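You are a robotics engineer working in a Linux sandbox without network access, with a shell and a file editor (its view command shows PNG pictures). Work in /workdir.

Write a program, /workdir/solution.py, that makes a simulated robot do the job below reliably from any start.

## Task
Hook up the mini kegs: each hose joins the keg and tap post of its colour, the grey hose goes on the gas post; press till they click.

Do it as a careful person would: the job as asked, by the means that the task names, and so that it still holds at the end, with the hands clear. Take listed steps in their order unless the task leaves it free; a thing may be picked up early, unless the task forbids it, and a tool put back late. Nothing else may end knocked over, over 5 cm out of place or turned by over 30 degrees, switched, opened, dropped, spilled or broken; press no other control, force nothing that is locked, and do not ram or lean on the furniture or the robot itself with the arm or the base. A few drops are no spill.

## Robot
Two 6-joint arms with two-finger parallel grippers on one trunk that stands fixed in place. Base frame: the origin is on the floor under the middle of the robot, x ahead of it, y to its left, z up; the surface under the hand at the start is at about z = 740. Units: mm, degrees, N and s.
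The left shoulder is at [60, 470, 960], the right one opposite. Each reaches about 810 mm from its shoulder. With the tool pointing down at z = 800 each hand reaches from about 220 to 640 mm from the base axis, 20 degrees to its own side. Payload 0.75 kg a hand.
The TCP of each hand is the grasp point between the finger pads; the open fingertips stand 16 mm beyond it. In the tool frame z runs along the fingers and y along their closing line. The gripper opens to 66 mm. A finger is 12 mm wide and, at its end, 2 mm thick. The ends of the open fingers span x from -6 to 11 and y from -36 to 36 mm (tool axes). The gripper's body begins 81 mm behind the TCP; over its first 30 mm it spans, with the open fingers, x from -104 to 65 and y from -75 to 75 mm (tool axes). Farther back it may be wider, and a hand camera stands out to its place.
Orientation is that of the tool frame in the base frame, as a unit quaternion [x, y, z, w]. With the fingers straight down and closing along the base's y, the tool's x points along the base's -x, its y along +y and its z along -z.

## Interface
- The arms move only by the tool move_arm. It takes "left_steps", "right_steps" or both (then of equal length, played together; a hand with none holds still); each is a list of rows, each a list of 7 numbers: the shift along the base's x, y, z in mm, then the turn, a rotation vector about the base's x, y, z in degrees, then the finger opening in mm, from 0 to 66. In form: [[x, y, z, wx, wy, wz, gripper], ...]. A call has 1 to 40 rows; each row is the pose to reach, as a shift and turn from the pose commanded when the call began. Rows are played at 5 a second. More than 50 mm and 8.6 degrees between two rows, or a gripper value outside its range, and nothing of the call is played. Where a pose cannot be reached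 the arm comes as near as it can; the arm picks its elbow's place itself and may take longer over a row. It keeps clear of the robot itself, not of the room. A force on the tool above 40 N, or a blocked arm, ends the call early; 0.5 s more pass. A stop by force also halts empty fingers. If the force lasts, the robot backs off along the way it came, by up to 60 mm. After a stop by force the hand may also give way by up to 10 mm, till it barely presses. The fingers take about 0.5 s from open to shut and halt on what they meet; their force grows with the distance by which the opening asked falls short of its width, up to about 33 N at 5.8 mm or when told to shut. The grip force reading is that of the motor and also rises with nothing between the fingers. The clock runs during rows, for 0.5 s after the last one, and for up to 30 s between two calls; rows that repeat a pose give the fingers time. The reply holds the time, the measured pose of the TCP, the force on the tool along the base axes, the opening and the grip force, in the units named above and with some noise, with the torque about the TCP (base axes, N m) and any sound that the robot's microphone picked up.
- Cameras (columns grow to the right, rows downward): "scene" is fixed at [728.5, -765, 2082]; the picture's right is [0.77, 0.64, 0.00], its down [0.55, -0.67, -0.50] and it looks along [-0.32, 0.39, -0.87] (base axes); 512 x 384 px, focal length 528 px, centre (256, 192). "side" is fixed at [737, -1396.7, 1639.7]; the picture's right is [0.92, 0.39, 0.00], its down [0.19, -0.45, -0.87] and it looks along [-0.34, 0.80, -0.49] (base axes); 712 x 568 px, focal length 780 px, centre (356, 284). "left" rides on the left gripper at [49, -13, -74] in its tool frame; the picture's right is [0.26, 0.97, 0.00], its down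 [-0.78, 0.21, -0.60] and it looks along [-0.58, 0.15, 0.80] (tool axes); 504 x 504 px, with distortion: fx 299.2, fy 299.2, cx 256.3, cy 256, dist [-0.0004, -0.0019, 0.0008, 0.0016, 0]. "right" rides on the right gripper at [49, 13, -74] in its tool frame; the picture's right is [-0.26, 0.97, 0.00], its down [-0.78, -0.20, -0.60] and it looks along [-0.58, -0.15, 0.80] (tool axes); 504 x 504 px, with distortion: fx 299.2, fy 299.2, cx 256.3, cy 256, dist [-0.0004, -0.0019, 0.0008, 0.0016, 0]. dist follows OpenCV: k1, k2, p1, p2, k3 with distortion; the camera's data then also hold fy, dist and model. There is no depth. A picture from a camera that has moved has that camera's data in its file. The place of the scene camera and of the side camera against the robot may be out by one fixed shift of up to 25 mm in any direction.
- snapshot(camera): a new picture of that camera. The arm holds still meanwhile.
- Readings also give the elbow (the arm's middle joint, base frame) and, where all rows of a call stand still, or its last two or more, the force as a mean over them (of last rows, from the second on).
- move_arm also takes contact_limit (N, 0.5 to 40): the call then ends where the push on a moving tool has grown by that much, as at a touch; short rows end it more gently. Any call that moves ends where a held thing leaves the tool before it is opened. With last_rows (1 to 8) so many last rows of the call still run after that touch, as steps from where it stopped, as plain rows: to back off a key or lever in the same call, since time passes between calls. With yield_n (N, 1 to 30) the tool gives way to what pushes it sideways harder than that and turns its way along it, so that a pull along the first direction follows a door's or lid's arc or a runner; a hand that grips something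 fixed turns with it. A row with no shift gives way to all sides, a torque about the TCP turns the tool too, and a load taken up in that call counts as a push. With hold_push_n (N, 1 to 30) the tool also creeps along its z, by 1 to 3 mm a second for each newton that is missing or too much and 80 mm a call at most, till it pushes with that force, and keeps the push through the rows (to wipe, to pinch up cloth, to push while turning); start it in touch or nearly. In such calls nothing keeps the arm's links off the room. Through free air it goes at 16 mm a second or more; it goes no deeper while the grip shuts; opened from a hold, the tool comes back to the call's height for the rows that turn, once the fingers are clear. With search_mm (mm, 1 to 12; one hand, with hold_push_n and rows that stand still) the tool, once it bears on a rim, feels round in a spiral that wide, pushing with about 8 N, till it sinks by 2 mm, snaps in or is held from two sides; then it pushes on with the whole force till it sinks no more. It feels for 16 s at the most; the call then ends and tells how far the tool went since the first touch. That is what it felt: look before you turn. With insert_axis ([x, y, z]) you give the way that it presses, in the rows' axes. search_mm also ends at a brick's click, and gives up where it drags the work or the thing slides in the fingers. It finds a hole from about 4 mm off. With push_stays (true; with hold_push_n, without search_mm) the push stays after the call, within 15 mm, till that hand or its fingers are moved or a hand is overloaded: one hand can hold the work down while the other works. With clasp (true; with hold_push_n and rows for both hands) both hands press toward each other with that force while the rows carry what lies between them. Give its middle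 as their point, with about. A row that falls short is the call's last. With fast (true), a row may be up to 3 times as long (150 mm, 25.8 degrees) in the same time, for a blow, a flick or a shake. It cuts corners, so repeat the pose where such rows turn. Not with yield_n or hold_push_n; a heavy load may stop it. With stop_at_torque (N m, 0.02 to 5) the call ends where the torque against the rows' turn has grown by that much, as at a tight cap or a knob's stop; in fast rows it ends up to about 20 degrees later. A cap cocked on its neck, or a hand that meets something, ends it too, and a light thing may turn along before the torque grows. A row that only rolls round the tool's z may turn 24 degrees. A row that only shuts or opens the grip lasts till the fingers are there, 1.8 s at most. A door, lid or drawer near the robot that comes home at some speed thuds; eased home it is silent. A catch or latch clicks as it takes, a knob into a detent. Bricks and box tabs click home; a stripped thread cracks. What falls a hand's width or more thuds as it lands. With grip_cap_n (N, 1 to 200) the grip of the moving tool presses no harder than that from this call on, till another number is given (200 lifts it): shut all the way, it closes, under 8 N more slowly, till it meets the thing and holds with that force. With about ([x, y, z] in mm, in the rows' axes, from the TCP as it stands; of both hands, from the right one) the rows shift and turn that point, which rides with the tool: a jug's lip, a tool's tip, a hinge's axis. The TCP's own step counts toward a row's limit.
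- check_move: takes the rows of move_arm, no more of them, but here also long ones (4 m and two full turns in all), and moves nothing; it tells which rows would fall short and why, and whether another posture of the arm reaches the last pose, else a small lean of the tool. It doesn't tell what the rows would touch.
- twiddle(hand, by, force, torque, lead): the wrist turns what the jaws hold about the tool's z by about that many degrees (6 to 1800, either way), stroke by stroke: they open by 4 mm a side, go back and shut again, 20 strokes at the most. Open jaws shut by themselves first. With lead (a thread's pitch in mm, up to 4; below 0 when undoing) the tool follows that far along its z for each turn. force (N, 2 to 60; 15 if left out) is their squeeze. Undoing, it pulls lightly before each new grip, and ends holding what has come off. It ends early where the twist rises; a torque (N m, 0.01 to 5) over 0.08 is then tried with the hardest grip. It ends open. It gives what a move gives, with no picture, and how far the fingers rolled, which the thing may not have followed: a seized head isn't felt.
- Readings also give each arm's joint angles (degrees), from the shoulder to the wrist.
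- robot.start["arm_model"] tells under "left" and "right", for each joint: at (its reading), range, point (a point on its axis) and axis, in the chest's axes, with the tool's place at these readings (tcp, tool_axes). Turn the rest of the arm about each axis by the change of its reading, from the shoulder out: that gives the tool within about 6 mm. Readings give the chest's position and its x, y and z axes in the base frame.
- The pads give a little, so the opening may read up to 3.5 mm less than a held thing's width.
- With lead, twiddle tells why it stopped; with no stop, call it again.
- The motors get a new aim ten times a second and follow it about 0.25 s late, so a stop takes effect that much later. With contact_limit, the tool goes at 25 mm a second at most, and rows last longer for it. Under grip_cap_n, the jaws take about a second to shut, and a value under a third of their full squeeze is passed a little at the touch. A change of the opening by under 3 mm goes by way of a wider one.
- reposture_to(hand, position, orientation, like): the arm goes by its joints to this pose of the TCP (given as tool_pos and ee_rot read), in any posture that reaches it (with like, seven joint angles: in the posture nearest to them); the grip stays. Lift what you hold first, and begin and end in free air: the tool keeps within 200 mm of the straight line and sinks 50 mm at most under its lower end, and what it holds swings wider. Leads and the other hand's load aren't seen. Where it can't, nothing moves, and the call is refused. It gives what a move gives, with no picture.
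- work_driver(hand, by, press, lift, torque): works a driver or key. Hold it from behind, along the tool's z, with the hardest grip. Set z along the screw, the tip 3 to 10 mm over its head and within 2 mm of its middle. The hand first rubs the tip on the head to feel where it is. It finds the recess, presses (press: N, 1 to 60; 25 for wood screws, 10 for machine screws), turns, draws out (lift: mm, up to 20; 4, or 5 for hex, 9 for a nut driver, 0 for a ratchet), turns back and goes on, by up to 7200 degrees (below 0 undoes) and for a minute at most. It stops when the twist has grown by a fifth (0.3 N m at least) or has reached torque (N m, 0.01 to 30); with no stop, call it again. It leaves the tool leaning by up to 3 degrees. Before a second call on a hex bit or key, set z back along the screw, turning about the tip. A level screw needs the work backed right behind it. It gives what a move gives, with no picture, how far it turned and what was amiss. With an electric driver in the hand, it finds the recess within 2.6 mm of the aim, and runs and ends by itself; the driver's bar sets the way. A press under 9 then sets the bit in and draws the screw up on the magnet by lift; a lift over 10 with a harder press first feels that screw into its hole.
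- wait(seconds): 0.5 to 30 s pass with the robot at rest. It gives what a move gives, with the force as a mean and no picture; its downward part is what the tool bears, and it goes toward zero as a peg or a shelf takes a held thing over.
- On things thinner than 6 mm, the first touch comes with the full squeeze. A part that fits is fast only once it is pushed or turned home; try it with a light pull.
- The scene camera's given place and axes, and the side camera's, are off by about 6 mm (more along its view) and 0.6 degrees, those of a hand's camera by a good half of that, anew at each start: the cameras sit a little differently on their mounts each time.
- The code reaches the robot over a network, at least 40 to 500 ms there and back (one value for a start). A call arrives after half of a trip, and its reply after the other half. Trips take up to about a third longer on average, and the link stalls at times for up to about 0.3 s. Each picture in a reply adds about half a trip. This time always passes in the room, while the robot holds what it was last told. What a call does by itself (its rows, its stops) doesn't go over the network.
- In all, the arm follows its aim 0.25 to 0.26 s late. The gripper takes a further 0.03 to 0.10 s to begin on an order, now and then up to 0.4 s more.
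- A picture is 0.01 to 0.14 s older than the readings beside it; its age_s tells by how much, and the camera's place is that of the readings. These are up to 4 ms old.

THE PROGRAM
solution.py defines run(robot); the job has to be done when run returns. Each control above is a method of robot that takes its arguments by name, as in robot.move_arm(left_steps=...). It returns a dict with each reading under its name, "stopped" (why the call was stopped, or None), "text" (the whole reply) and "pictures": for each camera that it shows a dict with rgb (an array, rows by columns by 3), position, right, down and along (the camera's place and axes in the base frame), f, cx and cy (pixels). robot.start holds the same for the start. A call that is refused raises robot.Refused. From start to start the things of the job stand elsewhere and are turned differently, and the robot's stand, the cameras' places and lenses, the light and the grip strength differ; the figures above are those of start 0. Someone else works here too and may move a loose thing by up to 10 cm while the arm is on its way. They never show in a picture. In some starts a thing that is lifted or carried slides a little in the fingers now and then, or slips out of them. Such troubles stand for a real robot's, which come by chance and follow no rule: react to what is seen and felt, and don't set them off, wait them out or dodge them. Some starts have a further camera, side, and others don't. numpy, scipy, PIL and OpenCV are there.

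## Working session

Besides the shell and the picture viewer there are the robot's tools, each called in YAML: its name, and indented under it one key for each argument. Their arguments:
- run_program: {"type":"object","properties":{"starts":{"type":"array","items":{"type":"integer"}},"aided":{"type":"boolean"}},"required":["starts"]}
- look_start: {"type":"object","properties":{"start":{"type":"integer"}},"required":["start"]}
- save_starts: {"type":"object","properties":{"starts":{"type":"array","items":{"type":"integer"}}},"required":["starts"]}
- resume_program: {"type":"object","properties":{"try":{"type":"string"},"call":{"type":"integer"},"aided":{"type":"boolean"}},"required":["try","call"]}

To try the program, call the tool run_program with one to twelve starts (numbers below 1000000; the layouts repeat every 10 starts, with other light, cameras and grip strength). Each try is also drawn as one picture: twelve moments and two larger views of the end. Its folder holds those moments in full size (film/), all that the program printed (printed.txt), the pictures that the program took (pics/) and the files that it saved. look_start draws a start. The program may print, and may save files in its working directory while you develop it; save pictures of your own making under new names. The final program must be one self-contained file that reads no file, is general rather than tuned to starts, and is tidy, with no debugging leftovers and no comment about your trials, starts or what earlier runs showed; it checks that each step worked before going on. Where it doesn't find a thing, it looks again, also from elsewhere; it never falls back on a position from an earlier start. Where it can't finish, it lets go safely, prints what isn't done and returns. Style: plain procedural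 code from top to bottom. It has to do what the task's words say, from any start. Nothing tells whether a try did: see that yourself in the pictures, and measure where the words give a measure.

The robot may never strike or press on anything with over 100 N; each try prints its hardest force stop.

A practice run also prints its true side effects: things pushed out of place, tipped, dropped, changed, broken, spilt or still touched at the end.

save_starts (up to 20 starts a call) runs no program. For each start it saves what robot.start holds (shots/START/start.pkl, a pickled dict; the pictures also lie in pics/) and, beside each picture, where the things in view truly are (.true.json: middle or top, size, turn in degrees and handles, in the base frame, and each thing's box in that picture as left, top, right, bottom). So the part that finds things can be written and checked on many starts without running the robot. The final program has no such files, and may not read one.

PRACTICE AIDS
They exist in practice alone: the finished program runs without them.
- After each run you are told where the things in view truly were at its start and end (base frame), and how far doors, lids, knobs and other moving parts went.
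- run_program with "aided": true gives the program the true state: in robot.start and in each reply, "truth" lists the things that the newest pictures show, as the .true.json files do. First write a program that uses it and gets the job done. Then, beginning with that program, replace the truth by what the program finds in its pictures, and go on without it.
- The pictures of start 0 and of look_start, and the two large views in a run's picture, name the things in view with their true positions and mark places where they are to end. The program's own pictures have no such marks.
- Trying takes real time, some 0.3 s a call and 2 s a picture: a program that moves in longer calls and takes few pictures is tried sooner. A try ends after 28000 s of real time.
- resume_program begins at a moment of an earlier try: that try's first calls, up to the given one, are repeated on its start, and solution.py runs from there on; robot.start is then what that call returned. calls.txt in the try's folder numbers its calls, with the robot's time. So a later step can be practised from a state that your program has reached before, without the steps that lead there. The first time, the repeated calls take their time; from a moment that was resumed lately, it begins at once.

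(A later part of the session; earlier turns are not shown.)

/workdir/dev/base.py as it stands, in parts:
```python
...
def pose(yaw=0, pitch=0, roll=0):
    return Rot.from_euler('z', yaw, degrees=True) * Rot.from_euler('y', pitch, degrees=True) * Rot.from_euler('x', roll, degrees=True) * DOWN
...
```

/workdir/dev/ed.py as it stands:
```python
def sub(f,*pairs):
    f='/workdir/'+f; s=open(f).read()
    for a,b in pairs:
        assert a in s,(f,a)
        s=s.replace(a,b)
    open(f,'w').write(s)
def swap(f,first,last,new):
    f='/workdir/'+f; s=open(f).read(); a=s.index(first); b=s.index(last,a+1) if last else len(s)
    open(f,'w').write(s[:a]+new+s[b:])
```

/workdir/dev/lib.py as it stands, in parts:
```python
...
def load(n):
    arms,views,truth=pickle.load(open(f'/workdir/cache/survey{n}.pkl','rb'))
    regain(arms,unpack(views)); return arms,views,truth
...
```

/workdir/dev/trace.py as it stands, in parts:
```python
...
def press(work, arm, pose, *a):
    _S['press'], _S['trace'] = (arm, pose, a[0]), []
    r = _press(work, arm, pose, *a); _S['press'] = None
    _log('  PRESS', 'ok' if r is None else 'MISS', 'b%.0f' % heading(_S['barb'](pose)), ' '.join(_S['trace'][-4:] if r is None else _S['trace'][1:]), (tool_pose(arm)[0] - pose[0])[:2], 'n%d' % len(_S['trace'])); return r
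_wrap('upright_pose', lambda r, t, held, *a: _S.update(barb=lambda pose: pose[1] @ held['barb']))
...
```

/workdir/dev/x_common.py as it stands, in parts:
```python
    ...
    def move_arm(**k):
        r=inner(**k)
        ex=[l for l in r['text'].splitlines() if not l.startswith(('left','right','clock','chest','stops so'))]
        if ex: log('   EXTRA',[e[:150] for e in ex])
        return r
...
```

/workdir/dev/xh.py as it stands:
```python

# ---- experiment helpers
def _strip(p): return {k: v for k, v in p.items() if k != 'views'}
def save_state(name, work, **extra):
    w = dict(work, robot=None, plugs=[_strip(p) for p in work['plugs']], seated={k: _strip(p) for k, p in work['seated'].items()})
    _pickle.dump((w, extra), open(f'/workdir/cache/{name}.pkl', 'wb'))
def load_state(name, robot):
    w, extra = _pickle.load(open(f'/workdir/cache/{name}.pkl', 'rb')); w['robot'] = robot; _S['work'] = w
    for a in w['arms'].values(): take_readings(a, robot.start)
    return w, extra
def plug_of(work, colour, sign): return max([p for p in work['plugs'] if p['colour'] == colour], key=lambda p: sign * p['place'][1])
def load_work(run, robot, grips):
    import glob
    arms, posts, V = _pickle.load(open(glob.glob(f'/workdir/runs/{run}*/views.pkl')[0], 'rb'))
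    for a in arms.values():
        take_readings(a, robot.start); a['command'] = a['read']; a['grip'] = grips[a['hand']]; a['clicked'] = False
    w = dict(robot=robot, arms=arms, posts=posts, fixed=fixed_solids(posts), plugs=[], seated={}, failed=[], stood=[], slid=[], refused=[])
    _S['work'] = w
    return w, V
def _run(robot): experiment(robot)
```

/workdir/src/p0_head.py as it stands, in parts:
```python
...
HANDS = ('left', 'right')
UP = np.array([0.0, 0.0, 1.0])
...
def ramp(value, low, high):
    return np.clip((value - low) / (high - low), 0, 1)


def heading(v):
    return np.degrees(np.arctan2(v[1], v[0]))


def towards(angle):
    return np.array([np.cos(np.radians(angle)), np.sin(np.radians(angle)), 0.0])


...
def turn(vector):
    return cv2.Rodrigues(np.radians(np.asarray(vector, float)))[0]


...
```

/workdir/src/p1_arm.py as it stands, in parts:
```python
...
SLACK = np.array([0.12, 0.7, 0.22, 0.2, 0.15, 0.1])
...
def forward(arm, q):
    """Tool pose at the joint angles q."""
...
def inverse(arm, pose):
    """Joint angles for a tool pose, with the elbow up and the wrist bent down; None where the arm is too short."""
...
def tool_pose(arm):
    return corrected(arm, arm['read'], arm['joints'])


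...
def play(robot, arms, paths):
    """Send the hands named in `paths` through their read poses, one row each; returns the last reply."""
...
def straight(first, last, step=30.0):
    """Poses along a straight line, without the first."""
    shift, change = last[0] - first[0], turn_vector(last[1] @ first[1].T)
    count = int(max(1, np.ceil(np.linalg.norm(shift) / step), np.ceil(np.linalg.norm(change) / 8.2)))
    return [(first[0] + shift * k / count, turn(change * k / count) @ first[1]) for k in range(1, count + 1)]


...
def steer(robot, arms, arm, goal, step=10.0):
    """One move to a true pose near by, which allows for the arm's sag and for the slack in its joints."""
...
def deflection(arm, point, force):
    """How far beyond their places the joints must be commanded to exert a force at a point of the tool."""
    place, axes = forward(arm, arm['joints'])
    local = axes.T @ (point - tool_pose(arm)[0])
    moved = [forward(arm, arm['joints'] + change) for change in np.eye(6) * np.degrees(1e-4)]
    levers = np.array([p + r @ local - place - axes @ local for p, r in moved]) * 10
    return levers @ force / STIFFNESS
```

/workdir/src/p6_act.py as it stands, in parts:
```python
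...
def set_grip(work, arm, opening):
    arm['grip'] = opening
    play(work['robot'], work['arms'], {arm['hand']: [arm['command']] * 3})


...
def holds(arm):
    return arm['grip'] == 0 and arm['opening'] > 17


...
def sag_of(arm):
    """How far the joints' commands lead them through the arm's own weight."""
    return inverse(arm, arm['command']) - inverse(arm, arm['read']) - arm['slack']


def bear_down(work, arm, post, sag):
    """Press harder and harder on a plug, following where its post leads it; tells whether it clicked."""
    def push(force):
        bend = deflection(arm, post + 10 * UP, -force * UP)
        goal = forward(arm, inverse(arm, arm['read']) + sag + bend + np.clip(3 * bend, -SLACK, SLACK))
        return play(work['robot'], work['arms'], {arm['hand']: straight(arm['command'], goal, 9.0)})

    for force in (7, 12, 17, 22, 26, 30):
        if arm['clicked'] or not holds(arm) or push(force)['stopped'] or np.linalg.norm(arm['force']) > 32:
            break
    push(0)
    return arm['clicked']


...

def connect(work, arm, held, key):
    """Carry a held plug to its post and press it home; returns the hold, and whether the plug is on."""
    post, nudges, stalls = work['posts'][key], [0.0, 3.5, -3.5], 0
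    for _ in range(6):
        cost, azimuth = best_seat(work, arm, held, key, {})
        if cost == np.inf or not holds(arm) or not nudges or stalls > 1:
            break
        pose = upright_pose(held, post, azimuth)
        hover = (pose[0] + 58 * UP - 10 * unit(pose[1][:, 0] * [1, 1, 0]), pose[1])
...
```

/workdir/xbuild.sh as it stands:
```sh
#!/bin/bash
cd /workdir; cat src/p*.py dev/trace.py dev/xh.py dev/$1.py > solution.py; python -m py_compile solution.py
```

```bash
cd /workdir && for r in 133 134 135 136 131; do echo "== $r"; awk '/JOB/{p=($0 ~ /\((7|8|9), / || $0 ~ /, (45|58), /)} p && !/stock|hoses| on /' runs/025_start$r/dbg.txt | cut -c1-175; done
```

```text
== 133
 396 JOB 2.0s SEAT keg red left (26, 45, 195, 24) 3.6 red[315 338 764] t1 b-140 m0.53 
 411   refit #60 [-1.6 -3.4 -0.1] q0.90
 417   grip 27.5
 420   take FAILED
 433 JOB 2.3s SEAT keg red left (26, 45, 30, 0) 4.1 red[314 338 762] t0 b-144 m0.57 
 444   refit #64 [-0.2  0.6  0.5] q0.99
 450   grip 23.2
 452   hand #65 open23.2 pad[-1.   0.4 24.9] lean45 roll-0.1 q0.90
 459   hand #66 open23.2 pad[-1.6  0.6 25.4] lean45 roll-0.3 q0.94
 459   post [-0.8  0.8  1. ] q1.00
 480   grip 22.9
 488   PRESS MISS b-91 [ 0.5 -1.4 13.2]3 [ 1.1 -1.   5.4]6 [ 0.5 -0.2  3.3]16 [-0.7  2.  -1.8]25 [-1.1  1.7 -2.2]-2 [-1.2  2.1 -1.9]8 [-1.6  3.  -2.2]16 [-1.8  3.6 -2.7]24 n17
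 492   settle off [ -1.1   3.6 -22.1] (5, 12)
 493   hand #67 open22.5 pad[-10.8   1.2  27.7] lean46 roll-1.3 q0.95
 493   post [-0.3  0.3  0.6] q0.88
 506     ! ['left'] row 2 (left hand): the held thing left the tool None [519.8 -17.2 931.3] 0.0
 508   PRESS MISS b-105 [ 0.  -0.  14.1]0 [-1.2  3.   6.4]7 [ -9.7  15.  -24.4]-2 n7
 510   LOST red[535 -47 762] t0 b-105 m0.00
 577 SEARCHED
 728 JOB 1.0s STAND tap red right (7, -90, 180, 0) 12.3 red[ 481 -218  765] t45 b98 m0.45 
 736   refit #108 [ 0.1 -0.4 -0.8] q0.93
 743   grip 29.5
 745   hand #109 open29.5 pad[-1.8 -0.6  9. ] lean-92 roll-0.9 q0.87
 750   hand #110 open29.7 pad[-1.6 -0.5  9.4] lean-92 roll-1.1 q0.97
 759   LEFT red[ 389 -203  754] t91 b-65 m0.00
 774 JOB 0.5s SEAT tap red right (8, 55, 0, 0) 5.2 red[ 381 -246  754] t95 b10 m0.66 
 782   refit #114 [-0.3  0.6 -0.7] q0.97
 787   grip 28.8
 789   hand #115 open28.8 pad[ 0.5 -0.1  8.2] lean55 roll0.1 q1.00
 797   hand #116 open28.8 pad[ 0.9 -0.1  8. ] lean55 roll0.2 q0.92
 797   post [0. 0. 0.] q0.00
 810   PRESS ok b87 [1.7 0.9 3. ]17 [1.6 0.8 0.5]20 n8
== 134
 333 JOB 1.2s SEAT keg yellow right (9, 45, 285, 0) 4.1 yel[455 -52 763] t0 b88 m0.62 
 345   refit #54 [ 1.1 -0.4  0.3] q0.81
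 350   grip 29.1
 352   hand #55 open29.1 pad[-1.5  0.2  9.1] lean45 roll1.0 q0.89
 358   hand #56 open29.1 pad[-1.8 -0.6  9.2] lean46 roll0.8 q0.92
 358   post [-0.8 -1.   1.8] q1.00
 373   PRESS ok b150 [ 1.  -0.1  1.7]20 [ 0.9 -1.4 -6.6]19 n11
 749 JOB 0.6s STAND keg red left (7, -90, 180, 0) 12.2 red[408 148 755] t94 b-77 m0.44 
 754   refit #115 [-0.6  0.3 -1.5] q0.82
 759   grip 28.3
 760   hand #116 open28.3 pad[-0.6 -0.2  6.3] lean-91 roll-0.4 q0.93
 767   hand #117 open28.3 pad[-0.7 -0.1  6.3] lean-91 roll-0.5 q0.98
 774   LEFT red[333  50 755] t90 b53 m0.00
 786 JOB 0.7s SEAT keg red right (7, 90, 345, 0) 9.7 red[330  60 755] t95 b23 m0.68 
 798   refit #121 [ 0.5  0.5 -0.5] q1.00
 804   grip 28.9
 805   hand #122 open28.9 pad[ 0.4 -0.1  7.7] lean90 roll0.0 q1.00
 813   hand #123 open28.9 pad[ 0.2 -0.1  7.8] lean90 roll-0.0 q0.96
 813   post [0. 0. 0.] q0.00
 824   PRESS ok b-131 [ 1.5 -0.5  5.3]16 [ 1.8 -0.3 -0.4]17 n7
 840 JOB 0.9s SEAT tap red right (7, -70, 165, 0) 11.2 red[ 380 -400  754] t96 b90 m0.55 
 851   refit #127 [-0.8  0.4 -0.5] q0.86
 856   grip 28.2
 858   hand #128 open28.2 pad[-1.  -0.1  4.2] lean-72 roll-1.1 q0.98
 864   hand #129 open28.2 pad[-0.8 -0.1  4.3] lean-72 roll-0.9 q0.94
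 864   post [-0.2  0.2  0.2] q0.84
 875   PRESS ok b158 [ 1.8 -0.4  2.8]20 [ 1.7 -0.4 -1.3]22 n8
== 135
 423 JOB 1.4s SEAT keg red left (26, 45, 15, 0) 2.4 red[367 247 761] t1 b-5 m0.62 
 438   refit #59 [ 0.5 -1.   0.2] q0.97
 444   grip 22.9
 445   hand #60 open22.9 pad[-0.1  0.9 26.7] lean45 roll-0.2 q0.72
 452   hand #61 open22.9 pad[-0.4  0.9 26.7] lean50 roll-0.1 q0.95
 452   post [0. 0. 0.] q0.00
 472   PRESS ok b-76 [ 0.1 -1.   3.9]15 [-0.2 -0.1  0.2]19 n8
 747 JOB 0.7s SEAT keg yellow left (7, -70, 180, 0) 7.2 yel[362 192 754] t96 b-84 m0.60 
 766   refit #85 [ 0.2  0.4 -0.7] q0.88
 772   grip 29.1
 774   hand #86 open29.1 pad[-2.9  0.6  6.6] lean-71 roll0.7 q0.96
 781   hand #87 open28.7 pad[-3.   0.6  6.6] lean-72 roll0.8 q0.92
 781   post [0.8 0.6 0.4] q0.96
 800   PRESS ok b-78 [-0.1 -2.2  2. ]17 [-0.2 -1.8 -2.7]20 n8
== 136
 751 JOB 0.3s SEAT keg blue left (8, -55, 180, 0) 4.5 blu[350 173 758] t80 b88 m0.47 
 764   refit #107 [-0.6  0.6  0.4] q0.88
 771   grip 29.1
 772   hand #108 open29.1 pad[-0.8 -0.2  7.1] lean-58 roll0.7 q0.86
 781   hand #109 open29.1 pad[-0.7 -0.2  7.2] lean-58 roll0.8 q0.54
 781   post [-0.  -1.5  0.1] q0.30
 794   PRESS ok b177 [0.4 1.2 1.7]13 [ 0.3  1.1 -2.4]16 n7
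 970 JOB 0.5s SEAT tap grey right (9, 45, 0, 0) 5.2 gre[ 304 -285  754] t86 b-166 m0.40 
 985   refit #131 [-0.5 -0.7  0.2] q0.79
 994   grip 29.3
 996   hand #132 open29.3 pad[ 0.7 -0.3  8.1] lean45 roll0.2 q0.43
1003   hand #133 open29.3 pad[1.2 0.1 9.8] lean31 roll-0.6 q0.43
1003   post [0. 0. 0.] q0.00
1006   hand #134 open29.3 pad[ 1.5 -0.3 11.1] lean31 roll-0.4 q0.55
1006   post [-0.8 -0.2  0.7] q0.95
1025   PRESS MISS b-84 [ 3.  -1.6 10.6]4 [ 3.8 -1.6  5.9]12 [ 1.6 -1.3 -3.3]9 [ -3.2  -0.1 -15.4]18 [ -3.4   0.4 -16.3]-0 n10
1030   hand #135 open26.7 None
1034   hand #136 open26.7 None
1042   LEFT gre[ 349 -275  762] t0 b-158 m0.00
== 131
```

```bash
cd /workdir && awk '$1>=1020' runs/025_start136/dbg.txt | cut -c1-200; awk '$1>=590 && $1<=665' runs/025_start136/dbg.txt | grep -v "hoses\|stock" | cut -c1-200; echo; awk '$1>=880' runs/025_start135/dbg.txt | cut -c1-200
```

```text
1025   PRESS MISS b-84 [ 3.  -1.6 10.6]4 [ 3.8 -1.6  5.9]12 [ 1.6 -1.3 -3.3]9 [ -3.2  -0.1 -15.4]18 [ -3.4   0.4 -16.3]-0 n10
1030   hand #135 open26.7 None
1034   hand #136 open26.7 None
1042   LEFT gre[ 349 -275  762] t0 b-158 m0.00
1055  stock 0.6s [137, 138, 139] gre[ 360 -299  760] t0 b-141 m0.25 | all 1
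1055   hoses gre n41 lead161 w136 c102;
1055 JOB 1.3s SEAT tap grey right (26, 0, 195, 0) 0.2 gre[ 360 -299  760] t0 b-141 m0.25 
1062   refit #140 [-0.  -0.1  0.2] q0.58
1070   grip 23.7
1072   hand #141 open23.7 pad[-0.6  0.4 25.1] lean1 roll-0.3 q0.57
1078   hand #142 open23.7 pad[-0.3  0.4 24.5] lean2 roll-0.6 q0.71
1078   post [-1.8  0.2  0. ] q0.59
1098   grip 23.5
1107   PRESS ok b135 [-0.2 -0.3 -2.4]20 [ 0.2 -0.3 -6.2]19 n20
1130  on grey [ 539 -272  822] [143, 144, 145] [-0.2  0.3 -1.9] t3 m0.38
1130  on yellow [ 538 -202  822] [143, 144, 145] [-0.  -0.6 -0.7] t1 m0.49
1140  on blue [ 537 -132  822] [146, 147] [-0.3 -0.5  2.1] t1 m0.58
1140   hoses blu n41 lead-28 w-51 c120;
1147   refit #148 [-0.2 -1.6  0.6] q0.80
1155   grip 23.0
1168  AGAIN ('tap', 'blue') True [True, False]
1176  on red [536 -62 822] [149, 150] [-0.9  1.1  3.2] t3 m0.38
1176   hoses red n41 lead-66 w-87 c396;
1185   refit #151 [ 0.5 -2.   0.6] q0.76
1193   grip 23.4
1202  AGAIN ('tap', 'red') True [True, True]
1219  on red [535  67 917] [152, 153] [ 0.7 -1.2 -0.8] t1 m0.51
1226  on yellow [533 197 917] [154, 155] [ 0.4 -1.1 -0.5] t2 m0.55
1238  on blue [531 327 917] [156, 157, 158] [ 0.8 -1.2 -0.9] t1 m0.54
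1245 END real 1477s pics 159 seated 7
 595   grip 23.9
 597   hand #77 open23.2 pad[ 0.7 -0.2 26.8] lean16 roll0.9 q0.78
 601     ! ['right'] row 11 (right hand):  40 N  None [509.2 -75.5 898.2] 23.0
 603   travel FAILED [532.  -67.9 919.2] [494.  -95.5 912.5]
 605   hand #78 open23.0 None
 605   post [-5.1 -2.2 -0.3] q0.20
 607     ! ['right'] row 2 (right hand):  40 N  None [522.8 -71.4 904.6] 23.0
 607   settle off [ 14.6   9.6 -14.8] (1.0, 4)
 609   hand #79 open22.8 None
 609   post [-0.7 -0.2 -0. ] q0.48
 619   PRESS MISS b-150 [-1.5  3.8 21.2]11 n3
 622   settle off [ 1.5  0.9 13.6] (5, 12)
 624   hand #80 open23.0 pad[ 1.2 -0.2 29.7] lean22 roll0.9 q0.75
 624   post [-1.  -0.2 -0.1] q0.45
 635   PRESS MISS b-150 [-1.8  4.5 17.4]6 n3
 640   hand #81 open22.8 pad[ 1.7 -0.5 29.4] lean23 roll1.3 q0.82
 640   post [-0.4 -0.8  0.4] q0.86
 660   PRESS MISS b-152 [ 1.3  0.8 14.7]5 [2.5 1.3 4.7]10 [1.5 0.6 3.2]16 [ 0.2 -0.7 -0.9]23 [-1.3 -1.  -4.5]-1 n10
 664   LOST red[538 -65 762] t0 b-152 m0.00

 885  on grey [ 529 -381  821] [94, 95, 96] [ 1.6 -0.2 -0.9] t1 m0.31
 885  on yellow [ 531 -311  821] [94, 95, 96] [ 1.3 -0.4 -0.9] t1 m0.52
 906  on blue [ 532 -241  821] [97, 98, 99] [ 0.9 -0.2 -0.1] t1 m0.60
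 906  on red [ 533 -171  820] [97, 98, 99] [ 0.3 -0.5  0.4] t2 m0.43
 914  on red [535 -41 916] [100, 101] [-0.2 -2.   3.3] t1 m0.46
 914   hoses red n41 lead-59 w-120 c35;
 929   refit #102 [-3.5  7.  -0.4] q0.90
 936   grip 22.8
 946     ! ['left'] row 6 (left hand):  42 N  None [527.  -19.2 940.4] 0.1
 952  AGAIN ('keg', 'red') True [False, True]
 964  on yellow [534  89 917] [103, 104] [ 0.6  0.1 -1.7] t2 m0.60
 972  on blue [535 218 917] [105, 106] [0.5 1.5 0.6] t3 m0.51
 981 END real 1070s pics 107 seated 7
```

```bash
cd /workdir && cat > dev/x5.py <<'EOF'
def experiment(robot):
    work, V = load_work('025_start131', robot, dict(left=45., right=0.))
    arm = work['arms']['right']
    post = work['posts']['tap', 'blue']
    def say(tag, r):
        near = [x for x in r.get('truth') or [] if 'plug' in x['name'] and np.linalg.norm(x['centre'] - post - 25 * UP) < 45]
        print(tag, r.get('heard'), tool_pose(arm)[0], arm['force'], arm['opening'], [(x['centre'], x['tilt']) for x in near], r['stopped'])
    arm['grip'] = 32.
    say('open', play(robot, work['arms'], {'right': [arm['command']] * 8}))
    say('open', play(robot, work['arms'], {'right': [arm['command']] * 8}))
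    sag = sag_of(arm)
    arm['grip'] = 0.
    say('shut', play(robot, work['arms'], {'right': [arm['command']] * 4}))
    for force in (0, -4, -8, -12, -16, -20, -24, -28, -32):
        bend = deflection(arm, post + 10 * UP, -force * UP)
        goal = forward(arm, inverse(arm, arm['read']) + sag + bend + np.clip(3 * bend, -SLACK, SLACK))
        say(force, play(work['robot'], work['arms'], {arm['hand']: straight(arm['command'], goal, 9.0)}))
        if tool_pose(arm)[0][2] > 885: break
EOF
./xbuild.sh x5
```

```text
(no output)
```

resume_program:
  try: "025_start131"
  call: 134
  aided: true

```text
start 131: the program ran to its end; ended at 298 s after 12 calls; force stops 0; side effects: keg hose blue b is still touched; picture: runs/029_start131/film.png
truly, at the start (base frame, mm): yellow hose middle [257.0, -33.0, 752.0]; yellow hose plug middle [304.0, 233.0, 762.0], turned -93.0 degrees; yellow hose plug middle [305.0, -327.0, 762.0], turned -129.0 degrees; red hose middle [385.0, 161.0, 750.0]; red hose plug middle [430.0, 357.0, 762.0], turned 163.0 degrees; red hose plug middle [362.0, -146.0, 762.0], turned -177.0 degrees; blue hose middle [394.0, 91.0, 755.0]; blue hose plug middle [354.0, 342.0, 762.0], turned 149.0 degrees; blue hose plug middle [445.0, -201.0, 762.0], turned -114.0 degrees; grey gas hose middle [477.0, -469.0, 800.0]; grey hose plug middle [332.0, -435.0, 762.0], turned 59.0 degrees
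truly, at the end (base frame, mm): yellow hose middle [257.0, -33.0, 752.0]; yellow hose plug middle [304.0, 233.0, 762.0], turned -93.0 degrees; yellow hose plug middle [305.0, -327.0, 762.0], turned -129.0 degrees; red hose middle [385.0, 161.0, 750.0]; red hose plug middle [430.0, 357.0, 762.0], turned 163.0 degrees; red hose plug middle [362.0, -146.0, 762.0], turned -177.0 degrees; blue hose middle [458.0, 50.0, 860.0]; blue hose plug middle [534.0, 266.0, 941.0], turned -15.0 degrees; blue hose plug middle [531.0, -191.0, 846.0], turned -68.0 degrees; grey gas hose middle [477.0, -469.0, 800.0]; grey hose plug middle [332.0, -435.0, 762.0], turned 59.0 degrees
open None [ 525.  -188.1  853.9] [6.7 3.3 0. ] 32.3 [([530.0, -192.0, 845.0], 1)] None
open None [ 524.9 -188.3  853.9] [ 5.   4.  -0.7] 32.3 [([530.0, -192.0, 845.0], 1)] None
shut None [ 524.6 -188.   854.2] [ 1.2  1.3 -0.2] 23.5 [([530.0, -192.0, 845.0], 1)] None
0 None [ 524.6 -188.   854.1] [-3.8 -2.5  0.9] 23.5 [([530.0, -192.0, 845.0], 1)] None
-4 None [ 524.6 -188.   854.3] [-6.5 -4.6 -7.9] 23.5 [([530.0, -192.0, 845.0], 1)] None
-8 None [ 524.5 -187.9  854.6] [-10.   -5.9 -11.7] 23.5 [([530.0, -192.0, 845.0], 1)] None
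-12 None [ 524.6 -187.8  854.7] [ -4.2  -2.8 -12.5] 23.3 [([530.0, -191.0, 845.0], 1)] None
-16 None [ 524.6 -187.8  855.1] [ -7.6  -3.2 -15. ] 23.3 [([530.0, -191.0, 845.0], 2)] None
-20 None [ 524.8 -187.8  855.5] [ -5.1  -3.2 -16.2] 23.3 [([531.0, -191.0, 845.0], 2)] None
-24 None [ 526.3 -186.8  857.8] [ -8.3  -4.9 -16.5] 23.4 [([531.0, -191.0, 845.0], 3)] None
-28 None [ 529.1 -185.9  862.1] [ -6.   -4.3 -19.8] 23.0 [([531.0, -191.0, 845.0], 3)] None
-32 None [ 534.  -184.8  868.6] [ -8.4  -4.7 -19.9] 23.4 [([531.0, -191.0, 846.0], 3)] None
```

```bash
cd /workdir && cat > solution.py <<'EOF'
def run(robot):
    r = robot.start
    t = [([round(c, 1) for c in x['centre']], x.get('tilt')) for x in r.get('truth') or [] if 'blue hose plug' in x['name'] and x['centre'][1] < 0]
    print('HEARD', r.get('heard'), t, r['right_tool_pos'], r['right_contact_force'], [l for l in r['text'].split('\n') if not l.startswith(('left', 'right', 'chest'))])
EOF
```

```text
(no output)
```

resume_program:
  try: "025_start131"
  call: 130
  aided: true

```text
start 131: the program ran to its end; ended at 278 s after 0 calls; force stops 0; side effects: keg hose blue b is still touched; picture: runs/030_start131/film.png
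truly, at the start (base frame, mm): yellow hose middle [257.0, -33.0, 752.0]; yellow hose plug middle [304.0, 233.0, 762.0], turned -93.0 degrees; yellow hose plug middle [305.0, -327.0, 762.0], turned -129.0 degrees; red hose middle [385.0, 161.0, 750.0]; red hose plug middle [430.0, 357.0, 762.0], turned 163.0 degrees; red hose plug middle [362.0, -146.0, 762.0], turned -177.0 degrees; blue hose middle [394.0, 91.0, 755.0]; blue hose plug middle [354.0, 342.0, 762.0], turned 149.0 degrees; blue hose plug middle [445.0, -201.0, 762.0], turned -114.0 degrees; grey gas hose middle [477.0, -469.0, 800.0]; grey hose plug middle [332.0, -435.0, 762.0], turned 59.0 degrees
truly, at the end (base frame, mm): yellow hose middle [257.0, -33.0, 752.0]; yellow hose plug middle [304.0, 233.0, 762.0], turned -93.0 degrees; yellow hose plug middle [305.0, -327.0, 762.0], turned -129.0 degrees; red hose middle [385.0, 161.0, 750.0]; red hose plug middle [430.0, 357.0, 762.0], turned 163.0 degrees; red hose plug middle [362.0, -146.0, 762.0], turned -177.0 degrees; blue hose middle [458.0, 50.0, 857.0]; blue hose plug middle [534.0, 266.0, 941.0], turned -15.0 degrees; blue hose plug middle [530.0, -192.0, 846.0], turned -69.0 degrees; grey gas hose middle [477.0, -469.0, 800.0]; grey hose plug middle [332.0, -435.0, 762.0], turned 59.0 degrees
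HEARD None [([530.0, -192.0, 846.0], 3)] [533.9, -188.0, 861.3] [1.5, 0.6, 16.1] ['clock: 278.3']
```

resume_program:
  try: "025_start131"
  call: 131
  aided: true

```text
start 131: the program ran to its end; ended at 279 s after 0 calls; force stops 0; side effects: keg hose blue b is still touched; picture: runs/031_start131/film.png
truly, at the start (base frame, mm): yellow hose middle [257.0, -33.0, 752.0]; yellow hose plug middle [304.0, 233.0, 762.0], turned -93.0 degrees; yellow hose plug middle [305.0, -327.0, 762.0], turned -129.0 degrees; red hose middle [385.0, 161.0, 750.0]; red hose plug middle [430.0, 357.0, 762.0], turned 163.0 degrees; red hose plug middle [362.0, -146.0, 762.0], turned -177.0 degrees; blue hose middle [394.0, 91.0, 755.0]; blue hose plug middle [354.0, 342.0, 762.0], turned 149.0 degrees; blue hose plug middle [445.0, -201.0, 762.0], turned -114.0 degrees; grey gas hose middle [477.0, -469.0, 800.0]; grey hose plug middle [332.0, -435.0, 762.0], turned 59.0 degrees
truly, at the end (base frame, mm): yellow hose middle [257.0, -33.0, 752.0]; yellow hose plug middle [304.0, 233.0, 762.0], turned -93.0 degrees; yellow hose plug middle [305.0, -327.0, 762.0], turned -129.0 degrees; red hose middle [385.0, 161.0, 750.0]; red hose plug middle [430.0, 357.0, 762.0], turned 163.0 degrees; red hose plug middle [362.0, -146.0, 762.0], turned -177.0 degrees; blue hose middle [458.0, 49.0, 857.0]; blue hose plug middle [534.0, 266.0, 941.0], turned -15.0 degrees; blue hose plug middle [529.0, -192.0, 846.0], turned -68.0 degrees; grey gas hose middle [477.0, -469.0, 800.0]; grey hose plug middle [332.0, -435.0, 762.0], turned 59.0 degrees
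HEARD None [([529.0, -192.0, 846.0], 4)] [533.8, -188.0, 860.8] [2.5, 0.8, 21.9] ['clock: 279.3']
```

resume_program:
  try: "025_start131"
  call: 132
  aided: true

```text
start 131: the program ran to its end; ended at 280 s after 0 calls; force stops 0; side effects: keg hose blue b is still touched; picture: runs/032_start131/film.png
truly, at the start (base frame, mm): yellow hose middle [257.0, -33.0, 752.0]; yellow hose plug middle [304.0, 233.0, 762.0], turned -93.0 degrees; yellow hose plug middle [305.0, -327.0, 762.0], turned -129.0 degrees; red hose middle [385.0, 161.0, 750.0]; red hose plug middle [430.0, 357.0, 762.0], turned 163.0 degrees; red hose plug middle [362.0, -146.0, 762.0], turned -177.0 degrees; blue hose middle [394.0, 91.0, 755.0]; blue hose plug middle [354.0, 342.0, 762.0], turned 149.0 degrees; blue hose plug middle [445.0, -201.0, 762.0], turned -114.0 degrees; grey gas hose middle [477.0, -469.0, 800.0]; grey hose plug middle [332.0, -435.0, 762.0], turned 59.0 degrees
truly, at the end (base frame, mm): yellow hose middle [257.0, -33.0, 752.0]; yellow hose plug middle [304.0, 233.0, 762.0], turned -93.0 degrees; yellow hose plug middle [305.0, -327.0, 762.0], turned -129.0 degrees; red hose middle [385.0, 161.0, 750.0]; red hose plug middle [430.0, 357.0, 762.0], turned 163.0 degrees; red hose plug middle [362.0, -146.0, 762.0], turned -177.0 degrees; blue hose middle [458.0, 50.0, 857.0]; blue hose plug middle [534.0, 266.0, 941.0], turned -15.0 degrees; blue hose plug middle [530.0, -192.0, 845.0], turned -69.0 degrees; grey gas hose middle [477.0, -469.0, 800.0]; grey hose plug middle [332.0, -435.0, 762.0], turned 59.0 degrees
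HEARD snap [([530.0, -192.0, 845.0], 1)] [531.7, -188.3, 853.4] [8.4, 4.5, 23.7] ['clock: 280.2', 'heard: snap']
```

```bash
cd /workdir && cat > solution.py <<'EOF'
import time
def say(tag, r):
    t = [([round(c, 1) for c in x['centre']], x.get('tilt')) for x in r.get('truth') or [] if 'blue hose plug' in x['name'] and x['centre'][1] < 0]
    print(tag, r.get('clock'), 'HEARD', r.get('heard'), t, r.get('right_tool_pos'), r.get('right_contact_force'))
def run(robot):
    say('start', robot.start)
    for k in range(6):
        t = time.process_time()
        while time.process_time() - t < 4: pass
        r = robot.move_arm(right_steps=[[0, 0, -0.01, 0, 0, 0, 0]]); say('after pause', r)
        if r['right_tool_pos'][2] < 856: break
        r = robot.move_arm(right_steps=[[-0.2, 0, -1.2, 0, 0, 0, 0]]); say('step', r)
        if r['right_tool_pos'][2] < 856: break
    say('wait', robot.wait(seconds=1))
EOF
```

```text
(no output)
```

resume_program:
  try: "025_start131"
  call: 131
  aided: true

```text
start 131: the program ran to its end; ended at 297 s after 6 calls; force stops 0; side effects: keg hose blue b is still touched; picture: runs/033_start131/film.png
truly, at the start (base frame, mm): yellow hose middle [257.0, -33.0, 752.0]; yellow hose plug middle [304.0, 233.0, 762.0], turned -93.0 degrees; yellow hose plug middle [305.0, -327.0, 762.0], turned -129.0 degrees; red hose middle [385.0, 161.0, 750.0]; red hose plug middle [430.0, 357.0, 762.0], turned 163.0 degrees; red hose plug middle [362.0, -146.0, 762.0], turned -177.0 degrees; blue hose middle [394.0, 91.0, 755.0]; blue hose plug middle [354.0, 342.0, 762.0], turned 149.0 degrees; blue hose plug middle [445.0, -201.0, 762.0], turned -114.0 degrees; grey gas hose middle [477.0, -469.0, 800.0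]; grey hose plug middle [332.0, -435.0, 762.0], turned 59.0 degrees
truly, at the end (base frame, mm): yellow hose middle [257.0, -33.0, 752.0]; yellow hose plug middle [304.0, 233.0, 762.0], turned -93.0 degrees; yellow hose plug middle [305.0, -327.0, 762.0], turned -129.0 degrees; red hose middle [385.0, 161.0, 750.0]; red hose plug middle [430.0, 357.0, 762.0], turned 163.0 degrees; red hose plug middle [362.0, -146.0, 762.0], turned -177.0 degrees; blue hose middle [458.0, 50.0, 858.0]; blue hose plug middle [534.0, 266.0, 941.0], turned -15.0 degrees; blue hose plug middle [530.0, -192.0, 845.0], turned -69.0 degrees; grey gas hose middle [477.0, -469.0, 800.0]; grey hose plug middle [332.0, -435.0, 762.0], turned 59.0 degrees
start 279.3 HEARD None [([529.0, -192.0, 846.0], 4)] [533.8, -188.0, 860.8] [2.5, 0.8, 21.9]
after pause 284.2 HEARD snap [([530.0, -192.0, 845.0], 3)] [533.3, -187.9, 859.1] [2.9, 1.8, 20.7]
step 285.1 HEARD None [([530.0, -192.0, 845.0], 3)] [533.4, -187.9, 859.0] [-0.3, 0.4, 21.4]
after pause 289.9 HEARD None [([530.0, -192.0, 845.0], 3)] [533.5, -187.8, 858.9] [0.3, 1.3, 22.4]
step 290.8 HEARD None [([530.0, -192.0, 845.0], 3)] [533.5, -187.8, 858.8] [5.5, 4.4, 24.0]
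after pause 295.6 HEARD None [([530.0, -192.0, 845.0], 1)] [532.0, -188.3, 853.4] [4.3, 3.1, 21.7]
wait 297.3 HEARD None [([530.0, -192.0, 845.0], 1)] [532.0, -188.3, 853.4] [4.4, 4.2, 22.2]
```

```bash
cd /workdir && cat > dev/t41.py <<'EOF'
# call numbers of the hover pictures before given clocks
import sys,glob,pickle
for a in sys.argv[1:]:
    run,clock=a.split(':'); d=glob.glob(f'/workdir/runs/{run}*')[0]
    V=pickle.load(open(d+'/views.pkl','rb'))[2]
    v=[v for v in V if v['clock']<float(clock) and 'fit' in v][-1]
    calls=[l.split() for l in open(d+'/calls.txt')]
    c=[c for c in calls if float(c[1])>v['clock']+.01 and c[3]=='snapshot'][0]
    print(d.split('/')[-1],'view',v['n'],v['hand'],'call',c[0])
EOF
python dev/t41.py 025_start131:285 025_start131:366 025_start131:536 025_start131:682 025_start133:358 025_start133:863 025_start136:306 025_start136:398 025_start134:714 025_start135:550 025_start132:475 024:818
python - <<'EOF'
import sys; sys.path.insert(0,'/workdir/dev')
from ed import *
print(open('/workdir/dev/ed.py').read())
EOF
```

```text
025_start131 view 49 right call 119
025_start131 view 56 right call 181
025_start131 view 72 left call 266
025_start131 view 86 right call 372
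025_start133 view 55 right call 140
025_start133 view 122 right call 427
025_start136 view 50 right call 111
025_start136 view 57 left call 170
025_start134 view 110 left call 279
025_start135 view 67 right call 206
025_start132 view 68 left call 193
024_start120 view 119 left call 368
def sub(f,*pairs):
    f='/workdir/'+f; s=open(f).read()
    for a,b in pairs:
        assert a in s,(f,a)
        s=s.replace(a,b)
    open(f,'w').write(s)
def swap(f,first,last,new):
    f='/workdir/'+f; s=open(f).read(); a=s.index(first); b=s.index(last,a+1) if last else len(s)
    open(f,'w').write(s[:a]+new+s[b:])
```

```bash
cd /workdir && python - <<'EOF'
import sys; sys.path.insert(0,'/workdir/dev')
from ed import *
swap('src/p6_act.py','def bear_down(','def connect(','''def push(work, arm, post, sag, force, rocking=False):
    """Bear down on a plug with a force, following where its post has led it; rocking and twisting free it if it binds."""
    bend = deflection(arm, post + 10 * UP, -force * UP)
    place, axes = forward(arm, inverse(arm, arm['read']) + sag + bend + np.clip(3 * bend, -SLACK, SLACK))
    path, pivot = straight(arm['command'], (place, axes), 9.0), post + 10 * UP - tool_pose(arm)[0]
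    for angle in range(30, 721, 30) if rocking else ():
        swing = turn(ramp(abs(angle - 360), 360, 270) * (2.5 * towards(angle / 2) + 8 * np.sin(np.radians(angle)) * UP))
        path.append((place + pivot - swing @ pivot, swing @ axes))
    return play(work['robot'], work['arms'], {arm['hand']: path})


def bear_down(work, arm, post, sag):
    """Press harder and harder on a plug; tells whether it clicked."""
    for force, rocking in ((7, False), (12, False), (17, False), (17, True), (22, True), (27, True)):
        if arm['clicked'] or not holds(arm) or push(work, arm, post, sag, force, rocking)['stopped'] or np.linalg.norm(arm['force']) > 32:
            break
    push(work, arm, post, sag, 0)
    return arm['clicked']


def press(work, arm, pose, post):
    """Put a plug that hovers at its post on, and press it home; returns how far it stays too high, or None if it clicked."""
    def height():
        return tool_pose(arm)[0][2] - pose[0][2]

    arm['clicked'] = False
    steer(work['robot'], work['arms'], arm, (pose[0] + 22 * UP, pose[1]), 5.0)
    sag = sag_of(arm)
    steer(work['robot'], work['arms'], arm, (pose[0] + 8 * UP, pose[1]), 5.0)
    if height() > 15:
        steer(work['robot'], work['arms'], arm, (tool_pose(arm)[0] - 6 * UP, tool_pose(arm)[1]), 5.0)
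    if height() < 15:
        steer(work['robot'], work['arms'], arm, (tool_pose(arm)[0] - (height() - 1) * UP, tool_pose(arm)[1]), 5.0)
        if not bear_down(work, arm, post, sag) and holds(arm) and -3 < height() < 9:
            set_grip(work, arm, arm['opening'] + 5)
            set_grip(work, arm, 0.0)
            bear_down(work, arm, post, sag)
    return None if arm['clicked'] else height()


''')
sub('dev/trace.py',("_S['trace'][-4:] if r is None else _S['trace'][1:]","_S['trace'][(4 if r is None else 1):]"))
EOF
cat > dev/x5.py <<'EOF'
CASES = [('025_start131', 49), ('025_start131', 56), ('025_start131', 72), ('025_start131', 86), ('025_start133', 55), ('025_start133', 122), ('025_start136', 50), ('025_start136', 57), ('025_start134', 110), ('025_start135', 67), ('025_start132', 68), ('024_start120', 119)]
def experiment(robot):
    best = []
    for run, n in CASES:
        arms, posts, V = _pickle.load(open(f'/workdir/runs/{run}/views.pkl', 'rb')); v = V[n]
        best.append((np.linalg.norm(v['read'][0] - robot.start[v['hand'] + '_tool_pos']), run, n, v['hand']))
    _, run, n, hand = min(best)
    work, V = load_work(run, robot, {h: 0. if h == hand else 45. for h in HANDS})
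    arm, held = work['arms'][hand], V[n]['fit']
    key = min([k for k in work['posts'] if k[1] == held['colour']], key=lambda k: np.linalg.norm(work['posts'][k] - tool_pose(arm)[0]))
    azimuth = heading(tool_pose(arm)[1] @ held['barb'])
    globals()['best_seat'] = lambda *a: (0, azimuth)
    done = connect(work, arm, held, key)[1]
    print(run, n, done, ''.join(l for l in open('dbg.txt') if 'PRESS' in l or '!' in l))
EOF
grep -n "def look" -A16 src/p2_calib.py; ./xbuild.sh x5
```

```text
11:def look(robot, arm):
12-    """An undistorted picture from a hand's camera, with the read tool pose at which it was taken."""
13-    picture = robot.snapshot(camera=arm['hand'])['pictures'][arm['hand']]
14-    lens = np.array([[picture['f'], 0, picture['cx']], [0, picture.get('fy', picture['f']), picture['cy']], [0, 0, 1]])
15-    rgb = cv2.undistort(np.ascontiguousarray(picture['rgb']), lens, np.array(picture.get('dist', [0.0] * 5)))
16-    axes = picture_axes(picture) @ arm['mount'][1].T
17-    view = dict(hand=arm['hand'], rgb=rgb, focal=np.diag(lens)[:2], centre=lens[:2, 2], joints=arm['joints'],
18-                read=(picture['position'] - axes @ arm['mount'][0], axes), opening=arm['opening'])
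19-    place_view(arm, view)
20-    return view
21-
22-
23-def camera_pose(arm, view, error):
24-    """True tool pose and true camera pose of a view, for given joint offsets and mount errors."""
25-    place, axes = corrected(arm, view['read'], view['joints'], error)
26-    return (place, axes), (place + axes @ (arm['mount'][0] + error[9:]), axes @ turn(error[6:9]) @ arm['mount'][1])
27-
```

resume_program:
  try: "025_start131"
  call: 119
  aided: true

```text
start 131: the program ran to its end; ended at 283 s after 11 calls; force stops 0; side effects: keg hose blue b is still touched; picture: runs/034_start131/film.png
truly, at the start (base frame, mm): yellow hose middle [257.0, -33.0, 752.0]; yellow hose plug middle [304.0, 233.0, 762.0], turned -93.0 degrees; yellow hose plug middle [305.0, -327.0, 762.0], turned -129.0 degrees; red hose middle [385.0, 161.0, 750.0]; red hose plug middle [430.0, 357.0, 762.0], turned 163.0 degrees; red hose plug middle [362.0, -146.0, 762.0], turned -177.0 degrees; blue hose middle [394.0, 91.0, 755.0]; blue hose plug middle [354.0, 342.0, 762.0], turned 149.0 degrees; blue hose plug middle [445.0, -201.0, 762.0], turned -114.0 degrees; grey gas hose middle [477.0, -469.0, 800.0]; grey hose plug middle [332.0, -435.0, 762.0], turned 59.0 degrees
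truly, at the end (base frame, mm): yellow hose middle [257.0, -33.0, 752.0]; yellow hose plug middle [304.0, 233.0, 762.0], turned -93.0 degrees; yellow hose plug middle [305.0, -327.0, 762.0], turned -129.0 degrees; red hose middle [385.0, 161.0, 750.0]; red hose plug middle [430.0, 357.0, 762.0], turned 163.0 degrees; red hose plug middle [362.0, -146.0, 762.0], turned -177.0 degrees; blue hose middle [458.0, 52.0, 856.0]; blue hose plug middle [534.0, 266.0, 941.0], turned -15.0 degrees; blue hose plug middle [530.0, -192.0, 845.0], turned -72.0 degrees; grey gas hose middle [477.0, -469.0, 800.0]; grey hose plug middle [332.0, -435.0, 762.0], turned 59.0 degrees
025_start131 49 True  283   PRESS ok b-165 4/14N<4,t1> 3/17N<3,t2> -8/9N<0,t2>* -7/0N<0,t2> [-6.8 -0.8] n8
```

resume_program:
  try: "025_start133"
  call: 140
  aided: true

```text
start 133: the program ran to its end; ended at 385 s after 28 calls; force stops 1, the hardest at 40 N; side effects: keg hose blue is still touched; picture: runs/035_start133/film.png
truly, at the start (base frame, mm): yellow hose middle [311.0, -130.0, 754.0]; yellow hose plug middle [306.0, 178.0, 763.0], turned -32.0 degrees; yellow hose plug middle [312.0, -382.0, 762.0], turned 38.0 degrees; red hose middle [356.0, 92.0, 754.0]; red hose plug middle [305.0, 346.0, 762.0], turned -95.0 degrees; red hose plug middle [462.0, -202.0, 763.0], turned -153.0 degrees; blue hose middle [422.0, 4.0, 757.0]; blue hose plug middle [358.0, 289.0, 763.0], turned 79.0 degrees; blue hose plug middle [450.0, -257.0, 762.0], turned 5.0 degrees; grey gas hose middle [463.0, -397.0, 816.0]; grey hose plug middle [452.0, -301.0, 762.0], turned -123.0 degrees
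truly, at the end (base frame, mm): yellow hose middle [311.0, -130.0, 754.0]; yellow hose plug middle [306.0, 178.0, 763.0], turned -32.0 degrees; yellow hose plug middle [312.0, -382.0, 762.0], turned 38.0 degrees; red hose middle [414.0, 53.0, 805.0]; red hose plug middle [322.0, 295.0, 762.0], turned -69.0 degrees; red hose plug middle [486.0, -202.0, 768.0], turned -160.0 degrees; blue hose middle [500.0, -64.0, 886.0]; blue hose plug middle [535.0, 215.0, 941.0], turned 3.0 degrees; blue hose plug middle [537.0, -241.0, 848.0], turned 67.0 degrees; grey gas hose middle [516.0, -456.0, 802.0]; grey hose plug middle [402.0, -448.0, 763.0], turned 56.0 degrees
025_start133 55 False  354     ! ['right'] row 7 (right hand):  40 N  None [ 534.  -246.5  859.9] 30.1
 382   PRESS MISS b30 10/3N<12,t8> 4/8N<7,t7> 4/8N<7,t6> 4/11N<7,t6> 4/17N<7,t6> -1/11N<4,t4> -2/-1N<4,t7> -0/-2N<4,t6> 3/1N<4,t3> 4/3N<4,t2> 4/9N<4,t3> 4/11N<4,t5> 4/15N<4,t5> 2/14N<4,t7> -4/14N<2,t6> -13/17N<2,t8> -12/-3N<2,t7> [-10.4  -9.7] n18
```

resume_program:
  try: "025_start136"
  call: 111
  aided: true

```text
start 136: the program ran to its end; ended at 274 s after 2 calls; force stops 0; side effects: keg hose blue b is still touched; picture: runs/036_start136/film.png
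truly, at the start (base frame, mm): yellow hose middle [293.0, 33.0, 754.0]; yellow hose plug middle [305.0, 286.0, 762.0], turned -137.0 degrees; yellow hose plug middle [354.0, -250.0, 762.0], turned -97.0 degrees; red hose middle [398.0, 120.0, 750.0]; red hose plug middle [413.0, 376.0, 762.0], turned 120.0 degrees; red hose plug middle [418.0, -134.0, 762.0], turned -40.0 degrees; blue hose middle [415.0, 36.0, 761.0]; blue hose plug middle [425.0, 285.0, 762.0], turned -149.0 degrees; blue hose plug middle [426.0, -273.0, 763.0], turned 165.0 degrees; grey gas hose middle [407.0, -320.0, 846.0]; grey hose plug middle [297.0, -253.0, 763.0], turned -96.0 degrees
truly, at the end (base frame, mm): yellow hose middle [294.0, 33.0, 755.0]; yellow hose plug middle [305.0, 286.0, 762.0], turned -137.0 degrees; yellow hose plug middle [350.0, -254.0, 763.0], turned -102.0 degrees; red hose middle [387.0, 91.0, 750.0]; red hose plug middle [415.0, 347.0, 762.0], turned 110.0 degrees; red hose plug middle [426.0, -152.0, 762.0], turned -34.0 degrees; blue hose middle [404.0, 15.0, 789.0]; blue hose plug middle [420.0, 241.0, 762.0], turned -144.0 degrees; blue hose plug middle [537.0, -139.0, 903.0], turned -95.0 degrees; grey gas hose middle [413.0, -358.0, 815.0]; grey hose plug middle [297.0, -293.0, 753.0], turned 43.0 degrees
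025_start136 50 False
```

resume_program:
  try: "025_start136"
  call: 170
  aided: true

```text
start 136: the program ran to its end; ended at 379 s after 2 calls; force stops 0; side effects: keg hose blue a is still touched; picture: runs/037_start136/film.png
truly, at the start (base frame, mm): yellow hose middle [293.0, 33.0, 754.0]; yellow hose plug middle [305.0, 286.0, 762.0], turned -137.0 degrees; yellow hose plug middle [354.0, -250.0, 762.0], turned -97.0 degrees; red hose middle [398.0, 120.0, 750.0]; red hose plug middle [413.0, 376.0, 762.0], turned 120.0 degrees; red hose plug middle [418.0, -134.0, 762.0], turned -40.0 degrees; blue hose middle [415.0, 36.0, 761.0]; blue hose plug middle [425.0, 285.0, 762.0], turned -149.0 degrees; blue hose plug middle [426.0, -273.0, 763.0], turned 165.0 degrees; grey gas hose middle [407.0, -320.0, 846.0]; grey hose plug middle [297.0, -253.0, 763.0], turned -96.0 degrees
truly, at the end (base frame, mm): yellow hose middle [294.0, 33.0, 755.0]; yellow hose plug middle [305.0, 286.0, 762.0], turned -137.0 degrees; yellow hose plug middle [350.0, -254.0, 763.0], turned -102.0 degrees; red hose middle [386.0, 92.0, 750.0]; red hose plug middle [415.0, 347.0, 762.0], turned 110.0 degrees; red hose plug middle [426.0, -152.0, 762.0], turned -34.0 degrees; blue hose middle [473.0, 127.0, 882.0]; blue hose plug middle [532.0, 327.0, 998.0], turned -176.0 degrees; blue hose plug middle [517.0, -139.0, 849.0], turned -128.0 degrees; grey gas hose middle [413.0, -358.0, 815.0]; grey hose plug middle [297.0, -293.0, 753.0], turned 43.0 degrees
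025_start136 57 False
```

resume_program:
  try: "025_start132"
  call: 193
  aided: true

```text
start 132: the program ran to its end; ended at 473 s after 13 calls; force stops 0; side effects: keg hose red a is still touched; picture: runs/038_start132/film.png
truly, at the start (base frame, mm): yellow hose middle [310.0, -6.0, 756.0]; yellow hose plug middle [304.0, 281.0, 762.0], turned -74.0 degrees; yellow hose plug middle [314.0, -280.0, 762.0], turned 85.0 degrees; red hose middle [325.0, 227.0, 749.0]; red hose plug middle [321.0, 504.0, 762.0], turned 5.0 degrees; red hose plug middle [362.0, 161.0, 762.0], turned 19.0 degrees; blue hose middle [382.0, 20.0, 752.0]; blue hose plug middle [420.0, 282.0, 762.0], turned -83.0 degrees; blue hose plug middle [465.0, -248.0, 762.0], turned -111.0 degrees; grey gas hose middle [507.0, -373.0, 800.0]; grey hose plug middle [409.0, -282.0, 762.0], turned 84.0 degrees
truly, at the end (base frame, mm): yellow hose middle [308.0, -5.0, 754.0]; yellow hose plug middle [304.0, 281.0, 763.0], turned -74.0 degrees; yellow hose plug middle [314.0, -280.0, 762.0], turned 86.0 degrees; red hose middle [355.0, 168.0, 817.0]; red hose plug middle [532.0, 63.0, 941.0], turned -133.0 degrees; red hose plug middle [355.0, 174.0, 762.0], turned -40.0 degrees; blue hose middle [459.0, 85.0, 871.0]; blue hose plug middle [530.0, 321.0, 941.0], turned -100.0 degrees; blue hose plug middle [530.0, -142.0, 845.0], turned -71.0 degrees; grey gas hose middle [521.0, -406.0, 803.0]; grey hose plug middle [410.0, -360.0, 762.0], turned 100.0 degrees
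025_start132 68 True  473   PRESS ok b150 5/11N<5,t1> 5/15N<4,t4> -0/9N<1,t4> -9/17N<-1,t0>* -8/-4N<0,t0> [-11.3   6.6] n9
```

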